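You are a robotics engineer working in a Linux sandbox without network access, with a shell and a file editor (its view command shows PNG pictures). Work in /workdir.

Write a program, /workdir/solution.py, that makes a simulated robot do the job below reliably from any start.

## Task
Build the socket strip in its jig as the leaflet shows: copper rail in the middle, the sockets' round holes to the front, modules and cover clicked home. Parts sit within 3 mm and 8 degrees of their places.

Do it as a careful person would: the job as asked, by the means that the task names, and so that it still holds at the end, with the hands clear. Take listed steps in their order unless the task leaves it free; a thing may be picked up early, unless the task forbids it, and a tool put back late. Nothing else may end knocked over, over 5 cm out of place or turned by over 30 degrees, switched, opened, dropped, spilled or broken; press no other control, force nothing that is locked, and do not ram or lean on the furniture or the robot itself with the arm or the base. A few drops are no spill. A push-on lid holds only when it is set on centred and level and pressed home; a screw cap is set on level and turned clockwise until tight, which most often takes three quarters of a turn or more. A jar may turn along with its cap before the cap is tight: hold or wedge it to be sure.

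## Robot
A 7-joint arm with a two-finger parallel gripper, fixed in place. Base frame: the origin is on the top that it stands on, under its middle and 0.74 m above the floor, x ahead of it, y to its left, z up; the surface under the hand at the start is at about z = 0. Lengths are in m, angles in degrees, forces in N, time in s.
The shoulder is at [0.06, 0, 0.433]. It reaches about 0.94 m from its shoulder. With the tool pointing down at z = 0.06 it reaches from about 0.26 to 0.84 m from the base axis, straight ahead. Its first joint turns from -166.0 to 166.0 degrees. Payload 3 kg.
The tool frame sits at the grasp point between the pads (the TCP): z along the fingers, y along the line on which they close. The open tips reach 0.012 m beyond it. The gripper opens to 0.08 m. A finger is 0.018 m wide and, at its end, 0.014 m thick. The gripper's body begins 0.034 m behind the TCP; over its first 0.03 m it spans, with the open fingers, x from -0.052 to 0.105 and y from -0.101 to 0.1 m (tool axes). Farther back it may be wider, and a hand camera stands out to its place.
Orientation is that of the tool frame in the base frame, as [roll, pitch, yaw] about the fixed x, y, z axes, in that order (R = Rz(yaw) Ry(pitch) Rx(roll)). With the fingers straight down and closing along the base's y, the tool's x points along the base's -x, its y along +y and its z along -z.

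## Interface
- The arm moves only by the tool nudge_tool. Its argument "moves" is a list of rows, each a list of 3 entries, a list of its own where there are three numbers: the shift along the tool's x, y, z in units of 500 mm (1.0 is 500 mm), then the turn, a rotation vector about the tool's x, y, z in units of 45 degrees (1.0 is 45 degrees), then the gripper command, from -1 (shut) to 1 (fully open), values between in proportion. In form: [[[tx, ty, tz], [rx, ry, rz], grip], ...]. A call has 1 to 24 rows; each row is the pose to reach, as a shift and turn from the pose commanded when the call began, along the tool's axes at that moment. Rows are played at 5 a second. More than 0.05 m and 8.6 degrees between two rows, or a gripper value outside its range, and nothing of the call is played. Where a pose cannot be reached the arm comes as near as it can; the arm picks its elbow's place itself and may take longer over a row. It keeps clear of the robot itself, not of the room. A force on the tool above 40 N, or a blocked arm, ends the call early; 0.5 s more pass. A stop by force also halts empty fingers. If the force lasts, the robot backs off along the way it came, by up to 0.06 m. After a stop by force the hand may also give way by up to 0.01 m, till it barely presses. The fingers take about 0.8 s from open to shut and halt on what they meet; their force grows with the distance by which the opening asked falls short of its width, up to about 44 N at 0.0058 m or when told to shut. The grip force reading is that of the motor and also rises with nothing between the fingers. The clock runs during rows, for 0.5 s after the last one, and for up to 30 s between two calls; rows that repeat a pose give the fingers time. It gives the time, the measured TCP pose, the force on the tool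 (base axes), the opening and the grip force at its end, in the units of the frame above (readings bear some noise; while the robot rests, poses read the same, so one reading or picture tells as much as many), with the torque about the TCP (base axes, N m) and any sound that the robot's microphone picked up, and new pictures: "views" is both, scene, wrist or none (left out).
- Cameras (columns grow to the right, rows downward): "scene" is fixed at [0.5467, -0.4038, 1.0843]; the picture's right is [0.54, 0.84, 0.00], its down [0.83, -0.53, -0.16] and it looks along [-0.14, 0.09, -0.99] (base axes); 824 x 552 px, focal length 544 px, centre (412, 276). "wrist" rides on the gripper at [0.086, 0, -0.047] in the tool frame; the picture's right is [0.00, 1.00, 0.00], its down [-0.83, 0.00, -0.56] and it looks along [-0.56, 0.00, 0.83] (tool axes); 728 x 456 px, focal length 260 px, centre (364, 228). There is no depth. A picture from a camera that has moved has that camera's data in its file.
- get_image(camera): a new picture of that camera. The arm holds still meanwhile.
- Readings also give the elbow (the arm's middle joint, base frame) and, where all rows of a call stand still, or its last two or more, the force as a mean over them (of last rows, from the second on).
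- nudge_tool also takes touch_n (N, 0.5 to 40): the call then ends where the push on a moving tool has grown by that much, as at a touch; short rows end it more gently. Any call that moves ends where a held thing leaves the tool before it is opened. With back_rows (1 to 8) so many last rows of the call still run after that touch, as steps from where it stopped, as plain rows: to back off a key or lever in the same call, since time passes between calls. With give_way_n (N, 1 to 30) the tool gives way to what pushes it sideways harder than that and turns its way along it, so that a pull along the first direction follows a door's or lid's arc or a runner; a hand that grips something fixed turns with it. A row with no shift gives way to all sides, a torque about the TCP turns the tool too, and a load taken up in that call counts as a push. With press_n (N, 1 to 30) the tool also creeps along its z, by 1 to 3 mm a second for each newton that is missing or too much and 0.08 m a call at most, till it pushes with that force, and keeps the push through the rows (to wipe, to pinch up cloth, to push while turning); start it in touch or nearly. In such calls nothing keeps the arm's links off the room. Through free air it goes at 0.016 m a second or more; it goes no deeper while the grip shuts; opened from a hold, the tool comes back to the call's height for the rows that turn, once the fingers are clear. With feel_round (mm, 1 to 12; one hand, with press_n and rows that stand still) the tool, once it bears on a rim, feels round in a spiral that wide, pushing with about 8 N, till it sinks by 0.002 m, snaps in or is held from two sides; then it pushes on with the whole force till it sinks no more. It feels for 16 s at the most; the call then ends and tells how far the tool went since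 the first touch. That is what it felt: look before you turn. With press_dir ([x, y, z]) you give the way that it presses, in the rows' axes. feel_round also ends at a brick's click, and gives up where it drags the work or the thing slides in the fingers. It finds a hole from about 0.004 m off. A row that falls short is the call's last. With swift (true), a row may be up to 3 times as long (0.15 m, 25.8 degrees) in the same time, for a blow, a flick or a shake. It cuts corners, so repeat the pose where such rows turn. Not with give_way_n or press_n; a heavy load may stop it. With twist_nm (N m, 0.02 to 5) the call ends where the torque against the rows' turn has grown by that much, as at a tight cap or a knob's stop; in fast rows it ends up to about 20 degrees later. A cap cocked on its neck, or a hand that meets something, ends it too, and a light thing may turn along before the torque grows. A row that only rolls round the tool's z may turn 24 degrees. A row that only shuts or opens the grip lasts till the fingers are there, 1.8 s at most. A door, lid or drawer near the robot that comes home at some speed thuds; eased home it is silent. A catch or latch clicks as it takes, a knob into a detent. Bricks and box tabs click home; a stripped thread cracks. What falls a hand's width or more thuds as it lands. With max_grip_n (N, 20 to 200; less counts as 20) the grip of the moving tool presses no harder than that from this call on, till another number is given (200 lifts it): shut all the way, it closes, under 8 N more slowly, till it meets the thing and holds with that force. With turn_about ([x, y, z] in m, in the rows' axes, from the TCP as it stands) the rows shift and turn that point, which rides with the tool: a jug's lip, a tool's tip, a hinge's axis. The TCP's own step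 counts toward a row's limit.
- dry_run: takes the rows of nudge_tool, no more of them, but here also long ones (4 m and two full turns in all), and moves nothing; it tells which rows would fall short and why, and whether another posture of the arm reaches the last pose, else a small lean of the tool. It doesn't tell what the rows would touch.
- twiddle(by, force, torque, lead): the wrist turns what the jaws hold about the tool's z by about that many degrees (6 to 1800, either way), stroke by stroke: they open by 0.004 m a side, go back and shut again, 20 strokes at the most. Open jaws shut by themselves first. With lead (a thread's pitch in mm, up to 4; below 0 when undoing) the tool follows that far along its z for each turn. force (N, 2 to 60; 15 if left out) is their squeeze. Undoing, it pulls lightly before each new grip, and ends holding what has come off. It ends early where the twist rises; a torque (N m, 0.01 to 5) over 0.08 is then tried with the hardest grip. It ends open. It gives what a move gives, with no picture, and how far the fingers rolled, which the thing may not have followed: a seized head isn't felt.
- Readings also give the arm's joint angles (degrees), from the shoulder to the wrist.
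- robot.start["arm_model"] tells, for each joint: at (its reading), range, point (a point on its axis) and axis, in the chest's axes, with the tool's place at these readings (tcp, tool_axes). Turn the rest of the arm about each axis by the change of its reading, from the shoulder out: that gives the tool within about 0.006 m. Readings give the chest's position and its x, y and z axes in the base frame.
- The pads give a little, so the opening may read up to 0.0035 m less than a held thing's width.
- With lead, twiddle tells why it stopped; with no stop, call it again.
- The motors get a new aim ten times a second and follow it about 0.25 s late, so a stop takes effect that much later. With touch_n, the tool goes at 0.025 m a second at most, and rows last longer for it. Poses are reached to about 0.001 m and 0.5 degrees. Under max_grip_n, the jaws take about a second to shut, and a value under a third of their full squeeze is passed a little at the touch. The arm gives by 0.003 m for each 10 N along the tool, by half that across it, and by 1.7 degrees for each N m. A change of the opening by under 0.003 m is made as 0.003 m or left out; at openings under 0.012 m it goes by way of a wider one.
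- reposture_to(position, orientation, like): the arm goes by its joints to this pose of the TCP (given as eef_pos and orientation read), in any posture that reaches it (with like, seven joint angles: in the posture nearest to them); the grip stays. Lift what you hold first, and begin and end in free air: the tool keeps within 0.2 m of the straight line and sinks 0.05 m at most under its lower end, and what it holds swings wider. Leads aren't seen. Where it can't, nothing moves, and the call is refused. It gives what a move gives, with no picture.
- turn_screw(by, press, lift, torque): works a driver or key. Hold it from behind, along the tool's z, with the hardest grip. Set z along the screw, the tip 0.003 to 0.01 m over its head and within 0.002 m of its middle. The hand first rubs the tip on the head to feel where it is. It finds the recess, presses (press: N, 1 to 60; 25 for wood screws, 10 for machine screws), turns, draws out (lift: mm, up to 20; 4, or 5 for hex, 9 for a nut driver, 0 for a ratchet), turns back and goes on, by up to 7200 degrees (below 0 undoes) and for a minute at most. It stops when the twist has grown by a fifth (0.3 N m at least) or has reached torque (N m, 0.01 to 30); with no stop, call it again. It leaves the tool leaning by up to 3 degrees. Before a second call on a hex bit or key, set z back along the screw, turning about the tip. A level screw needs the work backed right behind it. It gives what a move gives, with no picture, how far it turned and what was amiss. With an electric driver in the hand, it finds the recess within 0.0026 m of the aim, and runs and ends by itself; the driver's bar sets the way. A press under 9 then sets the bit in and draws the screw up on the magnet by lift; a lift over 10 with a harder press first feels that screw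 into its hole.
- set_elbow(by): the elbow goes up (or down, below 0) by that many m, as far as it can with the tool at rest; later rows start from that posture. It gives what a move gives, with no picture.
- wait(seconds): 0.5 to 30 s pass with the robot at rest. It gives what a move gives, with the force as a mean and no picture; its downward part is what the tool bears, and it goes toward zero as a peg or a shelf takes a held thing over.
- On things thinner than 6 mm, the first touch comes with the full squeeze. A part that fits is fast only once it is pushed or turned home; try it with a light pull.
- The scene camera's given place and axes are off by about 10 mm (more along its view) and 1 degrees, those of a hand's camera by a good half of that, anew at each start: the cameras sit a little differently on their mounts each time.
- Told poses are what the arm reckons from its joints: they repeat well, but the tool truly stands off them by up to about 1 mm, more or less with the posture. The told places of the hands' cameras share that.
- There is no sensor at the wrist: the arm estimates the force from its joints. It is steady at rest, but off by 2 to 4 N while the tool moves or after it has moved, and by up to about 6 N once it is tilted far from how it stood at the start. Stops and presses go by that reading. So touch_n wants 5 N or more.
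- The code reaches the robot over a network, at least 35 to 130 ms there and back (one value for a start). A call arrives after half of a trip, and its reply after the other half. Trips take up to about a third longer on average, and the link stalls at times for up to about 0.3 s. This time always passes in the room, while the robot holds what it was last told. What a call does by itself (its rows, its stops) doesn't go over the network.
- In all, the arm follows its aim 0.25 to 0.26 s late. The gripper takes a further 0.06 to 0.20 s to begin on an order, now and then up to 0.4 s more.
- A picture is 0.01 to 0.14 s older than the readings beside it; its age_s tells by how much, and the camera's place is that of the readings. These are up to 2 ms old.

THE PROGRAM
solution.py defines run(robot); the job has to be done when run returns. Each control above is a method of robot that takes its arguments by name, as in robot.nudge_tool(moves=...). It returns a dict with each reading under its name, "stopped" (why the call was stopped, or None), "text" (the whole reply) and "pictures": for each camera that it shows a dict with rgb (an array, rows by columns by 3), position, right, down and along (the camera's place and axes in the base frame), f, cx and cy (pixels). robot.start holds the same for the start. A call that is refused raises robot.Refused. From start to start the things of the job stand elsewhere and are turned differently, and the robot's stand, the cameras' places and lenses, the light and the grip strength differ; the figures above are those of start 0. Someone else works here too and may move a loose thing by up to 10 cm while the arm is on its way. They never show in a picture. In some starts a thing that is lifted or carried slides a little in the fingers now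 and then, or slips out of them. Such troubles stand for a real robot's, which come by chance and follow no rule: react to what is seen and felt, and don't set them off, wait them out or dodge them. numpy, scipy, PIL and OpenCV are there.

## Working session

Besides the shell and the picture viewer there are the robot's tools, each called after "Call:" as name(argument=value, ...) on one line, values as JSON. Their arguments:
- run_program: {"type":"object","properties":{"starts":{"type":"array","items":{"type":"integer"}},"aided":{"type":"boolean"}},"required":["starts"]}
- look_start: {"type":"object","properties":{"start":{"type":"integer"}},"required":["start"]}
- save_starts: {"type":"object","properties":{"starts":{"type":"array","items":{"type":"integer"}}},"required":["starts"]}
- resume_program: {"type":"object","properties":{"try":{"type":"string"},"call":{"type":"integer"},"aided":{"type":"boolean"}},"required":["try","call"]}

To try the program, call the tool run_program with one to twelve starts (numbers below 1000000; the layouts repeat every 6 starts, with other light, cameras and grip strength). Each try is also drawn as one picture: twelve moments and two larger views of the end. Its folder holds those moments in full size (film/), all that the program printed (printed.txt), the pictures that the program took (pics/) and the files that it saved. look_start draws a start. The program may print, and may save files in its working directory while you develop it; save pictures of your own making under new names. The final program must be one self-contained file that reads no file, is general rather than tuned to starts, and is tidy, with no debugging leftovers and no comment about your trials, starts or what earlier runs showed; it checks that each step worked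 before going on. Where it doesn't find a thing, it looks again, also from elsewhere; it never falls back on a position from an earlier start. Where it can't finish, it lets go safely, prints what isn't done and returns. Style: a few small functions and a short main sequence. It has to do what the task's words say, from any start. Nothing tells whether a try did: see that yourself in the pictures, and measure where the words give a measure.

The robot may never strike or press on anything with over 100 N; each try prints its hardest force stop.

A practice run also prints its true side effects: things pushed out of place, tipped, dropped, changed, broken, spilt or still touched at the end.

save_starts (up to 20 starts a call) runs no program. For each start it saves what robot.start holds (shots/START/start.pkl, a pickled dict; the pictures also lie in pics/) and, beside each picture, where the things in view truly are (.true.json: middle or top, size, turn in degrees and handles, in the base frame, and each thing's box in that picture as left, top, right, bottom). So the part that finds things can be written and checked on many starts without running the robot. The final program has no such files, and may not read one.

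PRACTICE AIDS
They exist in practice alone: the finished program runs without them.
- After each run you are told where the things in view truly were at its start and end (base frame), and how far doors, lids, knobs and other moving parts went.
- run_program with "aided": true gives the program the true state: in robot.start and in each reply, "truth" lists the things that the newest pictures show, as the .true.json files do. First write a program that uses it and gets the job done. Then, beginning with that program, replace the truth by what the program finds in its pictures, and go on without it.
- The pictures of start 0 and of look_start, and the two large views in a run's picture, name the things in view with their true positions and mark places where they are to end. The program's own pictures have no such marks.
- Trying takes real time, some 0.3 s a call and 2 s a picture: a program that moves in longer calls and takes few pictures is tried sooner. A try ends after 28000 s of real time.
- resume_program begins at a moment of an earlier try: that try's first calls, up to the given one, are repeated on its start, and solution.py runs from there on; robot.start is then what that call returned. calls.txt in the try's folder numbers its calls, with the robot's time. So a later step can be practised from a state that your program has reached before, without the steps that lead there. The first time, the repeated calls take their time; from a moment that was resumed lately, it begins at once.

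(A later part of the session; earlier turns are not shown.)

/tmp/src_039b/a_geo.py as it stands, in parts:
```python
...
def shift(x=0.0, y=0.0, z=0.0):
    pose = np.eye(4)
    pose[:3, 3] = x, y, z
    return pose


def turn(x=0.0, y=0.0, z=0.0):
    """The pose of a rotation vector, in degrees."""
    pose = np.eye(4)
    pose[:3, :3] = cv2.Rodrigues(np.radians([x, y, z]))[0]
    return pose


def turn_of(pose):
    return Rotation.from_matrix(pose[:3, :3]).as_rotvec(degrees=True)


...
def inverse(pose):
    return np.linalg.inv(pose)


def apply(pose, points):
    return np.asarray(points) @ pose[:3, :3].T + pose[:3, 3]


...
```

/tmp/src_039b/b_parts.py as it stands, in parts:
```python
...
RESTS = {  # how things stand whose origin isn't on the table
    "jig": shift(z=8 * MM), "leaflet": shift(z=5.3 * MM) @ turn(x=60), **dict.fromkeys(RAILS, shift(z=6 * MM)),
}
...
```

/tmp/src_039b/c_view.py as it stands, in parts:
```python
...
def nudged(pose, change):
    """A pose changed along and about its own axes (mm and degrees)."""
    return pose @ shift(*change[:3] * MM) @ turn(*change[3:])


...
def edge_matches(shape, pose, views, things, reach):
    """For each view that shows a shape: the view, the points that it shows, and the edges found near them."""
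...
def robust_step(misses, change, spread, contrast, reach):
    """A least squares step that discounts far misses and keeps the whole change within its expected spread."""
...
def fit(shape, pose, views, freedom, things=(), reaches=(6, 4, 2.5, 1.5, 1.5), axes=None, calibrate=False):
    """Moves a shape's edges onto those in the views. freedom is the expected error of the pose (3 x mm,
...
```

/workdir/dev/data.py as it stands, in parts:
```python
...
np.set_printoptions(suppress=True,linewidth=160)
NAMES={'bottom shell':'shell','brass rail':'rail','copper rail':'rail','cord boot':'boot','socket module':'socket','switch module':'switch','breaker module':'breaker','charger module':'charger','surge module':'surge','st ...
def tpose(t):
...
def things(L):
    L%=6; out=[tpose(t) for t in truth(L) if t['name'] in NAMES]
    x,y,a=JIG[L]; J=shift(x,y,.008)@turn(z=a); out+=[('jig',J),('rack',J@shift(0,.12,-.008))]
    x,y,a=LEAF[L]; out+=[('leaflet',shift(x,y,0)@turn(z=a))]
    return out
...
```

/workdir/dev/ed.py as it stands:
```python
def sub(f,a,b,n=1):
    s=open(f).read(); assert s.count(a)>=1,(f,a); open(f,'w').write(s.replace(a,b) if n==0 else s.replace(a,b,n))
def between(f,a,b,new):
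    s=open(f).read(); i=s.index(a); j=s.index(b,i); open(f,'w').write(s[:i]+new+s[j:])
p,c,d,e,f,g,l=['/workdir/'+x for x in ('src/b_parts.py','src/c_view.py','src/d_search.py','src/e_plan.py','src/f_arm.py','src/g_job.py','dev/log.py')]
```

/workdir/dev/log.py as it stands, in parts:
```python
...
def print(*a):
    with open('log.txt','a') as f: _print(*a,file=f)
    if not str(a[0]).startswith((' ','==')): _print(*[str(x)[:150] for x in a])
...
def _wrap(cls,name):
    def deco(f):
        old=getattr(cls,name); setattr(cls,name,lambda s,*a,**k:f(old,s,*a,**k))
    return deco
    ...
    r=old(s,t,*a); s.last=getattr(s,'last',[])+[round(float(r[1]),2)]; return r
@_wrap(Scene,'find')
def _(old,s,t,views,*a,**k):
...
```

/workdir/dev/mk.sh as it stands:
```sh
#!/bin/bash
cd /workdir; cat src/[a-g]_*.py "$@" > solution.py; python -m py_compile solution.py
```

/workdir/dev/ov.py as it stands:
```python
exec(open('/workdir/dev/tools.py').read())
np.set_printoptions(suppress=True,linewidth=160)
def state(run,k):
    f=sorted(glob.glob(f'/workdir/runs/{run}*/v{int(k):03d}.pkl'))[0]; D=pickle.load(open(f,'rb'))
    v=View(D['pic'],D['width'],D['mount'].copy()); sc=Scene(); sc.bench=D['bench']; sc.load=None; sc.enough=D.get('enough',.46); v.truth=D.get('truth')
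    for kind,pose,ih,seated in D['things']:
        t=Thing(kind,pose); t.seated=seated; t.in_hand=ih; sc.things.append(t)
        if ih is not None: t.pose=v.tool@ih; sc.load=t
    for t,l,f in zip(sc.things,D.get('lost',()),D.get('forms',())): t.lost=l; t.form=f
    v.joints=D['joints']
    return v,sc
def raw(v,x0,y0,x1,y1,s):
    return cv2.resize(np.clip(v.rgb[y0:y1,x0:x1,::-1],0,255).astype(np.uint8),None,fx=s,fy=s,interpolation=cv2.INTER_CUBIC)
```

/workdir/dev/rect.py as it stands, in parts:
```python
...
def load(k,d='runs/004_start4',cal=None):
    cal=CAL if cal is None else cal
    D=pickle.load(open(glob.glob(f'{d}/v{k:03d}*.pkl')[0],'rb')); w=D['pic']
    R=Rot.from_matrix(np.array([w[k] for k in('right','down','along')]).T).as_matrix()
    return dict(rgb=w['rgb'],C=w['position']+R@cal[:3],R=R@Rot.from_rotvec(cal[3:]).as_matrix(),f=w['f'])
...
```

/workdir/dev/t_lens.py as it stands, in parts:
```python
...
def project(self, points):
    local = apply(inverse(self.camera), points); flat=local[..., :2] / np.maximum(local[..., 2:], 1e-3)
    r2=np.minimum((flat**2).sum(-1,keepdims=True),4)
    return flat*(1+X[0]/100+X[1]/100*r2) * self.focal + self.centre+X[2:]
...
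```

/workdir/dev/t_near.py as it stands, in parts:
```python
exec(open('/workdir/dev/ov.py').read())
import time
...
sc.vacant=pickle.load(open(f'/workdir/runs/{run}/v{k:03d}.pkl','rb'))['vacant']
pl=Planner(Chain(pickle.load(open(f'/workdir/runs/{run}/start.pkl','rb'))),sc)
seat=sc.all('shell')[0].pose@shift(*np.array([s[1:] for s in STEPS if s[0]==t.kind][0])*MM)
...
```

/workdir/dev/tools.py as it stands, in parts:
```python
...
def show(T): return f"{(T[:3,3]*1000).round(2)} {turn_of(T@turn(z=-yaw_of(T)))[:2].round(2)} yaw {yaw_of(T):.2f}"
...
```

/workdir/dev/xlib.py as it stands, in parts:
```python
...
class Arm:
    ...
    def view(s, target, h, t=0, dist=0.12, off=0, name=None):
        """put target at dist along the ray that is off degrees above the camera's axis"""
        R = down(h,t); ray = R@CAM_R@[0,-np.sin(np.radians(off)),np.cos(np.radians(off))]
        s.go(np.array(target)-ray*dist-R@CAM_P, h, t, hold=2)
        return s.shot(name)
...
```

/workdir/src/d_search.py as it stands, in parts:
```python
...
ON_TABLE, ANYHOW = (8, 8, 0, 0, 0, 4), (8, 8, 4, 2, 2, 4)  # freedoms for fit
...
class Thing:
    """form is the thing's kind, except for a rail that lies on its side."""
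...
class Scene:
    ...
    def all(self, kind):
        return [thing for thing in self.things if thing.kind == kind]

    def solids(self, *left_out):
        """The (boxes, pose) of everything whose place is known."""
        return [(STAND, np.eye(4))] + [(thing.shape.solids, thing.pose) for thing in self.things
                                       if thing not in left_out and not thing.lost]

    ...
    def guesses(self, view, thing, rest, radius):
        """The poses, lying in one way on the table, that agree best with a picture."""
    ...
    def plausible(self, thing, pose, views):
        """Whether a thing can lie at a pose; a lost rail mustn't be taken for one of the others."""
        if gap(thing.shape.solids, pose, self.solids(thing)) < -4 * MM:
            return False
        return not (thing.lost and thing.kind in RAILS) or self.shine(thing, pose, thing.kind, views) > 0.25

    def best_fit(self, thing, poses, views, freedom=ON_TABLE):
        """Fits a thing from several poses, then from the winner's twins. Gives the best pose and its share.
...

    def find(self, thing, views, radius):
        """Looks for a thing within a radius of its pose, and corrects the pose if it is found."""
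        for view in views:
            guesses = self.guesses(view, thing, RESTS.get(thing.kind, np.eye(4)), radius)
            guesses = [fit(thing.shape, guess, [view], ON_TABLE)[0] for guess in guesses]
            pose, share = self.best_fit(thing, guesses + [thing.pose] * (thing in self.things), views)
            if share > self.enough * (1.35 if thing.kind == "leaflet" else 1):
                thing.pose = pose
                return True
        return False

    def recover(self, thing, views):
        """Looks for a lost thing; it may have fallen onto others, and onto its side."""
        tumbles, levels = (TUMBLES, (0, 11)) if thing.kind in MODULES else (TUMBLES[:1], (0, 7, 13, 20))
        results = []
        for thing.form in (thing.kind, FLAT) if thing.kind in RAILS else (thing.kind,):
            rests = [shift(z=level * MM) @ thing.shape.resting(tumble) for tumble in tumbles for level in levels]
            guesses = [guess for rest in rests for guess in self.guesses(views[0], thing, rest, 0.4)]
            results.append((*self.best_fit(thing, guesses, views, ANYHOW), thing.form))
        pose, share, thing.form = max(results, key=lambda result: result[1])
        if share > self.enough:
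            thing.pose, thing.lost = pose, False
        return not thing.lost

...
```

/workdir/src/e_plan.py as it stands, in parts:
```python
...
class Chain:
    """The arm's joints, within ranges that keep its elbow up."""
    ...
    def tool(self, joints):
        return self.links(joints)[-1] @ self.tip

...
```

```bash
cd /workdir; cat > dev/t_joint.py <<'E'
exec(open('/workdir/dev/ov.py').read())
for run in sys.argv[1:]:
    S=[state(run,k) for k in range(1,12)]; sc=S[-1][1]; m=S[-1][0].mount; V=[v for v,_ in S]
    ch=Chain(pickle.load(open(f'/workdir/runs/{run}/start.pkl','rb'))); J=sc.all('jig')[0]
    told=[v.told.copy() for v in V]; m0=m.copy()
    for v in V: v.mount=m
    base=[ch.tool(v.joints) for v in V]
    for name,sp in (('none',[1e-6]*7+[1e-6]*2),('joints',[.3]*7+[1e-6]*2),('lean',[1e-6]*7+[.5]*2)):
        spread=np.r_[8,8,4,[8,8,8,1,1,1],sp]; ch_=np.zeros(len(spread))
        def put(c):
            m[:]=m0+c[3:9]
            for v,T,B in zip(V,told,base):
                v.told=ch.tool(v.joints+c[9:16])@inverse(B)@T
                v.told=shift(*v.tool[:3,3])@turn(c[16],c[17],0)@shift(*-v.tool[:3,3])@v.told
            return nudged(J.pose,np.r_[c[:2],0,0,0,c[2]])
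        def misses(c):
            P=put(c); return np.concatenate([((view.project(apply(P,pts))-pl)*n).sum(1) for view,pts,pl,n,_ in M])
        for reach in (8,6,4,2.5,1.5,1.5,1.5):
            M=edge_matches(J.shape,put(ch_),V,(),reach); w=np.concatenate([x[4] for x in M])
            ch_=ch_+robust_step(misses,ch_,spread,w,reach); s=np.mean(w*np.exp(-misses(ch_)**2))
        P=put(ch_); single=np.mean([fit(J.shape,P,[v],(8,8,0,0,0,2))[1] for v in V])
        print(run,name,round(s,3),'single',round(single,3),show(P),m.round(1),ch_[9:].round(2),flush=True)
E
(python dev/t_joint.py 039_start49 039_start52 039_start37 039_start53 > /tmp/o1 & python dev/t_joint.py 039_start54 039_start44 039_start46 039_start51 > /tmp/o2; wait); cat /tmp/o1 /tmp/o2
```

```text
039_start49 none 0.532 single 0.65 [ 199.4  -452.95    8.  ] [-0. -0.] yaw 90.02 [ 9.1 -0.6  9.4  0.2  0.4  0.4] [ 0. -0.  0. -0. -0.  0. -0.  0.  0.]
039_start49 joints 0.678 single 0.686 [ 198.31 -452.57    8.  ] [-0. -0.] yaw 89.77 [ 9.1 -1.2  8.7 -0.1  0.3  0.6] [ 0.01  0.11 -0.1  -0.2  -0.16  0.31  0.03 -0.   -0.  ]
039_start49 lean 0.545 single 0.655 [ 198.81 -452.84    8.  ] [-0. -0.] yaw 89.99 [ 9.4 -0.8  9.3  0.2  0.4  0.4] [-0.   -0.    0.   -0.   -0.    0.   -0.    0.03  0.21]
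039_start52 none 0.622 single 0.639 [ 450.5  -199.32    8.  ] [-0.  0.] yaw 0.04 [-3.6  5.8 -1.1 -0.4 -0.3  0.2] [ 0. -0.  0. -0.  0.  0.  0.  0.  0.]
039_start52 joints 0.632 single 0.639 [ 451.16 -198.69    8.  ] [-0.  0.] yaw 0.07 [-3.5  5.3 -0.8 -0.5 -0.3  0.2] [-0.01 -0.05  0.08 -0.02  0.08  0.06  0.01  0.    0.  ]
039_start52 lean 0.627 single 0.638 [ 450.44 -198.99    8.  ] [-0.  0.] yaw 0.03 [-3.4  5.8 -1.  -0.4 -0.3  0.2] [ 0.   -0.    0.   -0.    0.    0.    0.    0.1   0.01]
039_start37 none 0.783 single 0.8 [ 200.67 -451.2     8.  ] [-0.  0.] yaw 89.93 [ 1.4 -0.1  2.1  0.4 -0.3  0.4] [-0.  0.  0.  0. -0.  0.  0. -0.  0.]
039_start37 joints 0.791 single 0.798 [ 201.74 -451.06    8.  ] [-0.  0.] yaw 90.03 [ 1.6  0.3  2.   0.4 -0.3  0.3] [-0.01  0.07  0.12 -0.06  0.02  0.    0.01 -0.   -0.  ]
039_start37 lean 0.786 single 0.799 [ 200.56 -451.37    8.  ] [-0.  0.] yaw 89.93 [ 1.5 -0.1  2.2  0.4 -0.3  0.4] [ 0.    0.    0.    0.   -0.    0.    0.   -0.03  0.04]
039_start53 none 0.752 single 0.761 [ 399.23 -251.48    8.  ] [-0.  0.] yaw -0.01 [ -0.1  -1.1 -13.8  -0.3  -0.5  -0.2] [ 0. -0. -0. -0.  0.  0.  0.  0. -0.]
039_start53 joints 0.757 single 0.761 [ 399.5  -251.77    8.  ] [-0.  0.] yaw -0.05 [  0.   -1.2 -13.8  -0.3  -0.5  -0.3] [ 0.    0.03 -0.02 -0.07  0.05  0.04 -0.    0.   -0.  ]
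039_start53 lean 0.754 single 0.761 [ 399.33 -251.28    8.  ] [-0.  0.] yaw -0.01 [ -0.   -1.2 -13.8  -0.3  -0.5  -0.2] [ 0.   -0.    0.   -0.    0.    0.    0.    0.06 -0.02]
039_start54 none 0.626 single 0.672 [ 449.33 -199.97    8.  ] [-0.  0.] yaw 0.05 [-1.7  1.7  7.2 -0.4 -0.3  0. ] [ 0. -0.  0.  0. -0.  0.  0. -0. -0.]
039_start54 joints 0.633 single 0.673 [ 448.39 -201.27    8.  ] [-0.  0.] yaw -0.03 [-2.4  1.3  7.3 -0.5 -0.1  0.1] [ 0.02 -0.04 -0.15  0.   -0.12  0.07  0.01 -0.   -0.  ]
039_start54 lean 0.63 single 0.673 [ 449.26 -200.33    8.  ] [-0.  0.] yaw 0.06 [-2.   1.7  7.1 -0.4 -0.2 -0. ] [-0.   -0.   -0.    0.   -0.    0.    0.   -0.1   0.01]
039_start44 none 0.657 single 0.735 [ 399.74 -250.43    8.  ] [0. 0.] yaw 0.24 [ 1.6 -5.7 -3.3 -0.2  0.4  0.4] [ 0.  0. -0.  0.  0. -0.  0.  0. -0.]
039_start44 joints 0.748 single 0.754 [ 401.16 -249.27    8.  ] [0. 0.] yaw 0.23 [ 2.1 -5.7 -3.5 -0.2  0.3  0.3] [-0.02  0.02  0.15 -0.02  0.27 -0.02 -0.02 -0.   -0.  ]
039_start44 lean 0.697 single 0.751 [ 400.85 -249.76    8.  ] [0. 0.] yaw 0.20 [ 1.9 -5.8 -3.5 -0.2  0.4  0.4] [-0.   -0.   -0.   -0.    0.    0.   -0.    0.21 -0.19]
039_start46 none 0.767 single 0.79 [ 450.62 -198.72    8.  ] [ 0. -0.] yaw 0.00 [-6.  -0.8  3.8 -0.6  0.4  0.4] [ 0. -0.  0. -0. -0.  0.  0. -0.  0.]
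039_start46 joints 0.776 single 0.788 [ 450.8  -198.54    8.  ] [ 0. -0.] yaw 0.03 [-6.1 -1.1  4.  -0.6  0.4  0.4] [-0.   -0.04  0.03 -0.01 -0.    0.05  0.02 -0.    0.  ]
039_start46 lean 0.77 single 0.79 [ 450.4  -198.87    8.  ] [ 0. -0.] yaw 0.01 [-6.  -0.8  3.8 -0.6  0.4  0.4] [-0.   -0.    0.   -0.    0.    0.    0.   -0.04  0.04]
039_start51 none 0.785 single 0.794 [ 449.64 -199.73    8.  ] [ 0. -0.] yaw 0.03 [ 4.6  0.2 -6.5 -0.5  0.3 -0.3] [-0.  0.  0.  0. -0.  0. -0.  0.  0.]
039_start51 joints 0.786 single 0.795 [ 449.16 -199.94    8.  ] [ 0. -0.] yaw 0.01 [ 4.6  0.2 -6.5 -0.5  0.3 -0.3] [ 0.   -0.02 -0.04  0.03 -0.04  0.   -0.    0.    0.  ]
039_start51 lean 0.789 single 0.799 [ 449.28 -199.7     8.  ] [ 0. -0.] yaw 0.02 [ 4.6  0.2 -6.5 -0.5  0.3 -0.3] [ 0.   -0.    0.   -0.   -0.   -0.    0.    0.01  0.07]
```

```bash
cd /workdir; cat > dev/t_joint2.py <<'E'
exec(open('/workdir/dev/ov.py').read())
for run in sys.argv[1:]:
    S=[state(run,k) for k in range(1,12)]; sc=S[-1][1]; m=S[-1][0].mount; V=[v for v,_ in S]
    ch=Chain(pickle.load(open(f'/workdir/runs/{run}/start.pkl','rb'))); J=sc.all('jig')[0]
    told=[v.told.copy() for v in V]; m0=m.copy()
    for v in V: v.mount=m
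    base=[ch.tool(v.joints) for v in V]
    for name,n,sp in (('full',11,.3),('full',8,.3),('ori',11,.3),('ori',8,.3),('ori',8,.1)):
        spread=np.r_[8,8,4,[8,8,8,1,1,1],1e-6,[sp]*5,1e-6]; ch_=np.zeros(len(spread))
        def put(c):
            m[:]=m0+c[3:9]
            for v,T,B in zip(V,told,base):
                C=ch.tool(v.joints+c[9:16])@inverse(B)
                if name=='ori': C=shift(*v.tool[:3,3]-apply(C,v.tool[:3,3]))@C
                v.told=C@T
            return nudged(J.pose,np.r_[c[:2],0,0,0,c[2]])
        def misses(c):
            P=put(c); return np.concatenate([((view.project(apply(P,pts))-pl)*n).sum(1) for view,pts,pl,n,_ in M])
        for reach in (8,6,4,2.5,1.5,1.5,1.5):
            M=edge_matches(J.shape,put(ch_),V[:n],(),reach); w=np.concatenate([x[4] for x in M])
            ch_=ch_+robust_step(misses,ch_,spread,w,reach)
        M=edge_matches(J.shape,put(ch_),V,(),reach); w=np.concatenate([x[4] for x in M]); s=np.mean(w*np.exp(-misses(ch_)**2))
        P=put(ch_); C=ch.tool(V[3].joints+ch_[9:16])@inverse(base[3])
        print(run,name,n,sp,round(s,3),show(P),m.round(1),ch_[10:15].round(2),'err',turn_of(C).round(2),((apply(C,base[3][:3,3])-base[3][:3,3])*1000).round(1),flush=True)
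E
(python dev/t_joint2.py 039_start49 039_start52 039_start37 > /tmp/o1 & python dev/t_joint2.py 039_start54 039_start44 039_start46 > /tmp/o2; wait); cat /tmp/o1 /tmp/o2 | sed 's/039_start//; s/\[-\?0\. \+-\?0\.\]//; s/\[ 0\. -0\.\]//'
```

```text
49 full 11 0.3 0.678 [ 198.23 -452.59    8.  ]  yaw 89.76 [ 9.1 -1.2  8.7 -0.1  0.3  0.6] [ 0.11 -0.1  -0.2  -0.16  0.31] err [0.2  0.13 0.05] [-0.8 -0.5 -0.4]
49 full 8 0.3 0.661 [ 197.71 -452.13    8.  ]  yaw 89.77 [ 9.2 -1.1  8.9 -0.   0.3  0.6] [ 0.04 -0.13 -0.08 -0.17  0.25] err [0.19 0.14 0.03] [-1.2  0.1 -0.3]
49 ori 11 0.3 0.677 [ 198.97 -452.31    8.  ]  yaw 89.84 [ 9.2 -1.5  9.  -0.1  0.3  0.6] [ 0.15 -0.1  -0.51 -0.23  0.54] err [0.16 0.14 0.12] [-0.4 -2.3  0.5]
49 ori 8 0.3 0.645 [ 198.84 -452.22    8.  ]  yaw 89.79 [ 9.2 -1.3  9.1 -0.   0.3  0.6] [-0.06 -0.18 -0.16 -0.24  0.43] err [0.18 0.18 0.05] [-1.5 -0.6  0.6]
49 ori 8 0.1 0.617 [ 199.05 -452.18    8.  ]  yaw 89.86 [ 9.3 -1.2  9.2  0.   0.3  0.6] [-0.04 -0.01 -0.07 -0.15  0.3 ] err [0.18 0.09 0.14] [-0.1  0.2  0.2]
52 full 11 0.3 0.632 [ 451.17 -198.64    8.  ]  yaw 0.08 [-3.5  5.3 -0.8 -0.5 -0.3  0.2] [-0.05  0.08 -0.02  0.08  0.06] err [ 0.03 -0.03  0.  ] [0.4 0.5 0.4]
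52 full 8 0.3 0.625 [ 451.21 -199.64    8.  ]  yaw 0.02 [-3.1  5.3 -0.6 -0.5 -0.4  0.2] [-0.06 -0.02 -0.05  0.07  0.05] err [-0.01 -0.06 -0.08] [ 0.4 -0.4  0.6]
52 ori 11 0.3 0.629 [ 450.41 -199.07    8.  ]  yaw 0.03 [-3.4  5.7 -1.1 -0.4 -0.3  0.2] [-0.06  0.08  0.07  0.1   0.05] err [ 0.07  0.04 -0.02] [-0.3  0.8  0. ]
52 ori 8 0.3 0.618 [ 450.38 -199.04    8.  ]  yaw 0.08 [-3.1  5.7 -1.  -0.5 -0.4  0.1] [-0.1   0.06  0.04  0.1   0.11] err [ 0.06  0.03 -0.04] [-0.1  0.5  0.4]
52 ori 8 0.1 0.617 [ 450.29 -199.09    8.  ]  yaw 0.06 [-3.1  5.7 -1.  -0.4 -0.4  0.1] [-0.02  0.01 -0.01  0.06  0.09] err [ 0.04  0.04 -0.06] [-0.1  0.1  0.1]
37 full 11 0.3 0.791 [ 201.85 -451.03    8.  ]  yaw 90.04 [ 1.6  0.3  2.   0.4 -0.3  0.3] [ 0.07  0.12 -0.06  0.02  0.  ] err [ 0.02 -0.04  0.09] [ 1.1 -0.  -0.3]
37 full 8 0.3 0.778 [ 200.9  -451.06    8.  ]  yaw 90.01 [ 1.5  0.1  2.1  0.4 -0.2  0.3] [ 0.01  0.03  0.   -0.01 -0.01] err [ 0.01 -0.    0.04] [ 0.3  0.1 -0.1]
37 ori 11 0.3 0.783 [ 200.6  -451.28    8.  ]  yaw 89.92 [ 1.4 -0.1  2.1  0.4 -0.3  0.4] [-0.   -0.04 -0.01 -0.04  0.01] err [-0.01  0.02  0.  ] [-0.3 -0.2  0.1]
37 ori 8 0.3 0.772 [ 200.53 -451.25    8.  ]  yaw 89.98 [ 1.5 -0.   2.2  0.4 -0.2  0.3] [-0.06 -0.05  0.1  -0.06 -0.03] err [0.   0.03 0.  ] [-0.6  0.4  0.1]
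37 ori 8 0.1 0.772 [ 200.57 -451.23    8.  ]  yaw 90.00 [ 1.5  0.   2.2  0.4 -0.2  0.3] [ 0.   -0.02  0.03 -0.04 -0.03] err [0.   0.02 0.02] [-0.2  0.2 -0.1]
54 full 11 0.3 0.632 [ 448.31 -201.41    8.  ]  yaw -0.05 [-2.4  1.3  7.3 -0.5 -0.1  0.1] [-0.04 -0.15  0.01 -0.12  0.07] err [-0.05  0.06 -0.04] [-0.6 -1.1  0.2]
54 full 8 0.3 0.608 [ 449.66 -200.19    8.  ]  yaw 0.06 [-2.6  1.4  7.7 -0.4 -0.1  0.1] [-0.09  0.01  0.03 -0.02  0.  ] err [-0.02 -0.05  0.03] [0.2 0.1 0.5]
54 ori 11 0.3 0.633 [ 448.92 -200.39    8.  ]  yaw -0.01 [-2.4  1.7  7.2 -0.4 -0.2 -0. ] [-0.   -0.28 -0.01 -0.18  0.03] err [-0.1   0.07 -0.09] [-0.9 -2.1  0. ]
54 ori 8 0.3 0.606 [ 449.82 -200.24    8.  ]  yaw 0.15 [-2.6  1.9  7.3 -0.3 -0.1  0. ] [-0.2   0.12  0.    0.03  0.09] err [-0.01 -0.11  0.08] [0.9 0.7 1.3]
54 ori 8 0.1 0.61 [ 449.69 -200.28    8.  ]  yaw 0.12 [-2.6  1.9  7.3 -0.3 -0.1  0. ] [-0.09  0.05 -0.06 -0.    0.06] err [-0.03 -0.09  0.05] [0.9 0.  0.9]
44 full 11 0.3 0.748 [ 401.23 -249.17    8.  ]  yaw 0.25 [ 2.  -5.7 -3.5 -0.2  0.3  0.3] [ 0.02  0.15 -0.02  0.27 -0.02] err [ 0.07 -0.06 -0.12] [ 0.7  0.7 -0. ]
44 full 8 0.3 0.73 [ 402.18 -249.32    8.  ]  yaw 0.22 [ 1.7 -5.5 -3.5 -0.1  0.3  0.3] [ 0.1   0.19 -0.13  0.3  -0.02] err [ 0.06 -0.1  -0.1 ] [ 1.4  0.6 -0.1]
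44 ori 11 0.3 0.737 [ 400.56 -250.13    8.  ]  yaw 0.15 [ 2.2 -5.8 -3.5 -0.2  0.3  0.2] [-0.11  0.04  0.05  0.35  0.  ] err [ 0.04 -0.1  -0.31] [0.1 0.  0.6]
44 ori 8 0.3 0.723 [ 400.6  -250.17    8.  ]  yaw 0.01 [ 1.8 -5.8 -3.5 -0.2  0.4  0.3] [ 0.07 -0.04 -0.14  0.31  0.01] err [ 0.01 -0.09 -0.35] [ 0.6 -1.   0.2]
44 ori 8 0.1 0.722 [ 400.5 -250.2    8. ]  yaw 0.02 [ 1.8 -5.8 -3.5 -0.2  0.4  0.3] [-0.03 -0.08 -0.04  0.27  0.01] err [ 0.   -0.07 -0.34] [-0.  -1.   0.4]
46 full 11 0.3 0.776 [ 450.8  -198.53    8.  ]  yaw 0.03 [-6.1 -1.1  4.  -0.6  0.4  0.4] [-0.04  0.03 -0.01 -0.    0.05] err [ 0.01 -0.    0.03] [0.2 0.2 0.3]
46 full 8 0.3 0.77 [ 450.9  -198.67    8.  ]  yaw 0.03 [-6.1 -0.8  3.8 -0.6  0.4  0.5] [ 0.04  0.02 -0.08 -0.01  0.06] err [0.01 0.02 0.04] [ 0.4  0.1 -0. ]
46 ori 11 0.3 0.772 [ 450.49 -198.8     8.  ]  yaw 0.00 [-6.1 -0.9  3.8 -0.6  0.4  0.4] [-0.05 -0.03 -0.01 -0.05  0.08] err [-0.01  0.03  0.01] [-0.1 -0.3  0.3]
46 ori 8 0.3 0.758 [ 450.71 -198.72    8.  ]  yaw 0.09 [-6.  -0.8  3.8 -0.6  0.4  0.4] [-0.05  0.08 -0.1   0.01  0.13] err [ 0.01 -0.02  0.07] [0.9 0.3 0.6]
46 ori 8 0.1 0.762 [ 450.66 -198.74    8.  ]  yaw 0.07 [-6.  -0.8  3.8 -0.6  0.4  0.4] [-0.06  0.04 -0.06 -0.01  0.11] err [-0.   -0.01  0.05] [0.6 0.1 0.6]
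```

```bash
cd /workdir; cat > dev/t_acc.py <<'E'
exec(open('/workdir/dev/ov.py').read())
NAMES={'shell':'bottom shell','cover':'strip cover'}
for run in sys.argv[1:]:
    S=[state(run,k) for k in range(1,12)]; sc=S[-1][1]; m=S[-1][0].mount; V=[v for v,_ in S]
    for v in V: v.mount=m
    V=V[8:]+V[:8]; truth=[x for v in V for x in v.truth]; print(run,'enough',round(sc.enough,2))
    for kind in ('rack','cover','shell','socket','charger','surge','switch','breaker','boot'):
        t=Thing(kind,sc.all('jig')[0].pose); C=[]
        for view in V[:5]:
            for g in sc.guesses(view,t,np.eye(4),.7):
                g=fit(t.shape,g,[view],ON_TABLE)[0]
                if not any(np.linalg.norm((g-c)[:3,3])<.006 and g[:3,0]@c[:3,0]>.95 for c in C): C.append(g)
        out=[]
        for g in C:
            P,s=fit(t.shape,g,V,ON_TABLE,sc.solids(t))
            if not sc.plausible(t,P,V) or s<.12: continue
            E=[fit(t.shape,P,[v],(2,2,0,0,0,.5),sc.solids(t),reaches=(4,2.5,1.5,1.5))[1] for v in V]; E=[e for e in E if e] or [0]
            key=NAMES.get(kind,kind) if kind!='rack' else 'copper'
            ok=any(key in x['name'] and np.linalg.norm(np.subtract(x['centre'][:2],P[:2,3]))<(.016 if kind=='boot' else .008 if kind!='rack' else .04) for x in truth)
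            out.append((ok,round(float(s),2),round(float(np.mean(E)),2),round(float(np.median(E)),2),P))
        T=sorted([o for o in out if o[0]],key=lambda o:-o[1]); F=sorted([o for o in out if not o[0]],key=lambda o:-o[3])
        print('  ',kind,'T',[o[1:4] for o in T[:1]],'F',[o[1:4] for o in F[:2]],flush=True)
        if T and kind!='socket': t.pose=T[0][4]; sc.things.append(t)
E
(timeout 570 python dev/t_acc.py 039_start49 039_start52 > /tmp/o1 & timeout 570 python dev/t_acc.py 039_start44 039_start54 > /tmp/o2; wait); cat /tmp/o1 /tmp/o2
```

```text
039_start49 enough 0.39
   rack T [(0.4, 0.49, 0.53)] F [(0.2, 0.28, 0.27), (0.21, 0.25, 0.25)]
   cover T [(0.57, 0.67, 0.65)] F [(0.4, 0.47, 0.48), (0.36, 0.42, 0.43)]
   shell T [] F [(0.37, 0.59, 0.63), (0.18, 0.24, 0.23)]
   socket T [(0.48, 0.62, 0.59)] F [(0.14, 0.16, 0.17), (0.16, 0.15, 0.16)]
   charger T [(0.47, 0.56, 0.57)] F [(0.26, 0.3, 0.28), (0.23, 0.27, 0.27)]
   surge T [(0.45, 0.54, 0.55)] F [(0.2, 0.25, 0.21), (0.12, 0.14, 0.18)]
   switch T [(0.48, 0.6, 0.59)] F [(0.19, 0.19, 0.18), (0.17, 0.18, 0.15)]
   breaker T [(0.53, 0.68, 0.68)] F [(0.25, 0.32, 0.34), (0.21, 0.26, 0.26)]
   boot T [(0.52, 0.6, 0.58)] F [(0.37, 0.41, 0.42), (0.35, 0.39, 0.4)]
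039_start52 enough 0.39
   rack T [(0.43, 0.46, 0.48)] F [(0.17, 0.22, 0.24), (0.16, 0.19, 0.2)]
   cover T [(0.66, 0.68, 0.7)] F [(0.42, 0.42, 0.47), (0.35, 0.33, 0.43)]
   shell T [] F [(0.49, 0.54, 0.58), (0.24, 0.27, 0.24)]
   socket T [(0.53, 0.55, 0.56)] F []
   charger T [(0.59, 0.62, 0.64)] F [(0.24, 0.23, 0.26), (0.24, 0.25, 0.26)]
   surge T [(0.58, 0.6, 0.6)] F [(0.24, 0.29, 0.28), (0.2, 0.23, 0.24)]
   switch T [(0.6, 0.67, 0.67)] F [(0.22, 0.23, 0.23), (0.2, 0.24, 0.22)]
   breaker T [(0.61, 0.64, 0.63)] F [(0.26, 0.29, 0.31), (0.22, 0.25, 0.27)]
   boot T [(0.53, 0.56, 0.57)] F [(0.34, 0.38, 0.39), (0.34, 0.37, 0.35)]
039_start44 enough 0.43
   rack T [(0.49, 0.58, 0.59)] F [(0.22, 0.28, 0.28), (0.22, 0.26, 0.25)]
   cover T [(0.68, 0.79, 0.84)] F [(0.47, 0.55, 0.56), (0.4, 0.48, 0.52)]
   shell T [] F [(0.52, 0.71, 0.74), (0.26, 0.29, 0.31)]
   socket T [(0.64, 0.72, 0.71)] F [(0.19, 0.19, 0.22), (0.13, 0.16, 0.18)]
   charger T [(0.63, 0.72, 0.7)] F [(0.3, 0.35, 0.36), (0.3, 0.34, 0.32)]
   surge T [(0.62, 0.77, 0.77)] F [(0.16, 0.19, 0.2)]
   switch T [(0.65, 0.74, 0.77)] F [(0.29, 0.31, 0.33)]
   breaker T [(0.59, 0.74, 0.73)] F [(0.28, 0.34, 0.33), (0.26, 0.32, 0.29)]
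   boot T [(0.59, 0.69, 0.7)] F [(0.44, 0.49, 0.49), (0.4, 0.47, 0.48)]
039_start54 enough 0.41
   rack T [(0.46, 0.51, 0.52)] F [(0.33, 0.35, 0.36), (0.21, 0.28, 0.27)]
   cover T [(0.71, 0.72, 0.75)] F [(0.47, 0.48, 0.51), (0.4, 0.38, 0.44)]
   shell T [] F [(0.5, 0.56, 0.58), (0.22, 0.24, 0.24)]
   socket T [(0.6, 0.62, 0.61)] F [(0.14, 0.15, 0.15), (0.16, 0.15, 0.13)]
   charger T [(0.58, 0.62, 0.61)] F [(0.27, 0.26, 0.26), (0.26, 0.25, 0.24)]
   surge T [(0.67, 0.68, 0.68)] F [(0.25, 0.32, 0.3), (0.2, 0.23, 0.22)]
   switch T [(0.66, 0.69, 0.69)] F [(0.25, 0.27, 0.27), (0.22, 0.24, 0.26)]
   breaker T [(0.66, 0.69, 0.68)] F [(0.25, 0.32, 0.27), (0.27, 0.29, 0.26)]
   boot T [(0.6, 0.65, 0.68)] F [(0.35, 0.41, 0.42), (0.35, 0.32, 0.39)]
```

```bash
cd /workdir; python - <<'E'
exec(open('dev/ed.py').read())
between(d,'    def find(self, thing, views, radius):','    def recover(self','''    def evidence(self, thing, pose, views):
        """The mean share of a thing's edges in the views that show it. The arm's errors may shift each a little."""
        shares = [fit(thing.shape, pose, [view], (2, 2, 0, 0, 0, 0.5), self.solids(thing), (4, 2.5, 1.5, 1.5))[1]
                  for view in views]
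        return sum(shares) / max(1, np.count_nonzero(shares))

    def find(self, thing, views, radius):
        """Looks for a thing within a radius of its pose, and corrects the pose if it is found.
        Unless a match is clear, up to four views are searched for a better one."""
        results = []
        for view in views:
            guesses = self.guesses(view, thing, RESTS.get(thing.kind, np.eye(4)), radius)
            guesses = [fit(thing.shape, guess, [view], ON_TABLE)[0] for guess in guesses]
            pose, share = self.best_fit(thing, guesses + [thing.pose] * (thing in self.things), views)
            results.append((pose, share and self.evidence(thing, pose, views)))
            pose, share = max(results, key=lambda result: result[1])
            strict = thing.kind == "leaflet" or len(results) < min(4, len(views))
            if share > self.enough * (1.35 if strict else 1):
                thing.pose = pose
                return True
        return False

''')
sub(l,'''@_wrap(Scene,'find')''','''@_wrap(Scene,'evidence')
def _(old,s,*a):
    r=old(s,*a); s.last[-1]=(s.last[-1],round(float(r),2)); return r
@_wrap(Scene,'find')''')
E
dev/mk.sh dev/log.py
```

```text
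(no output)
```

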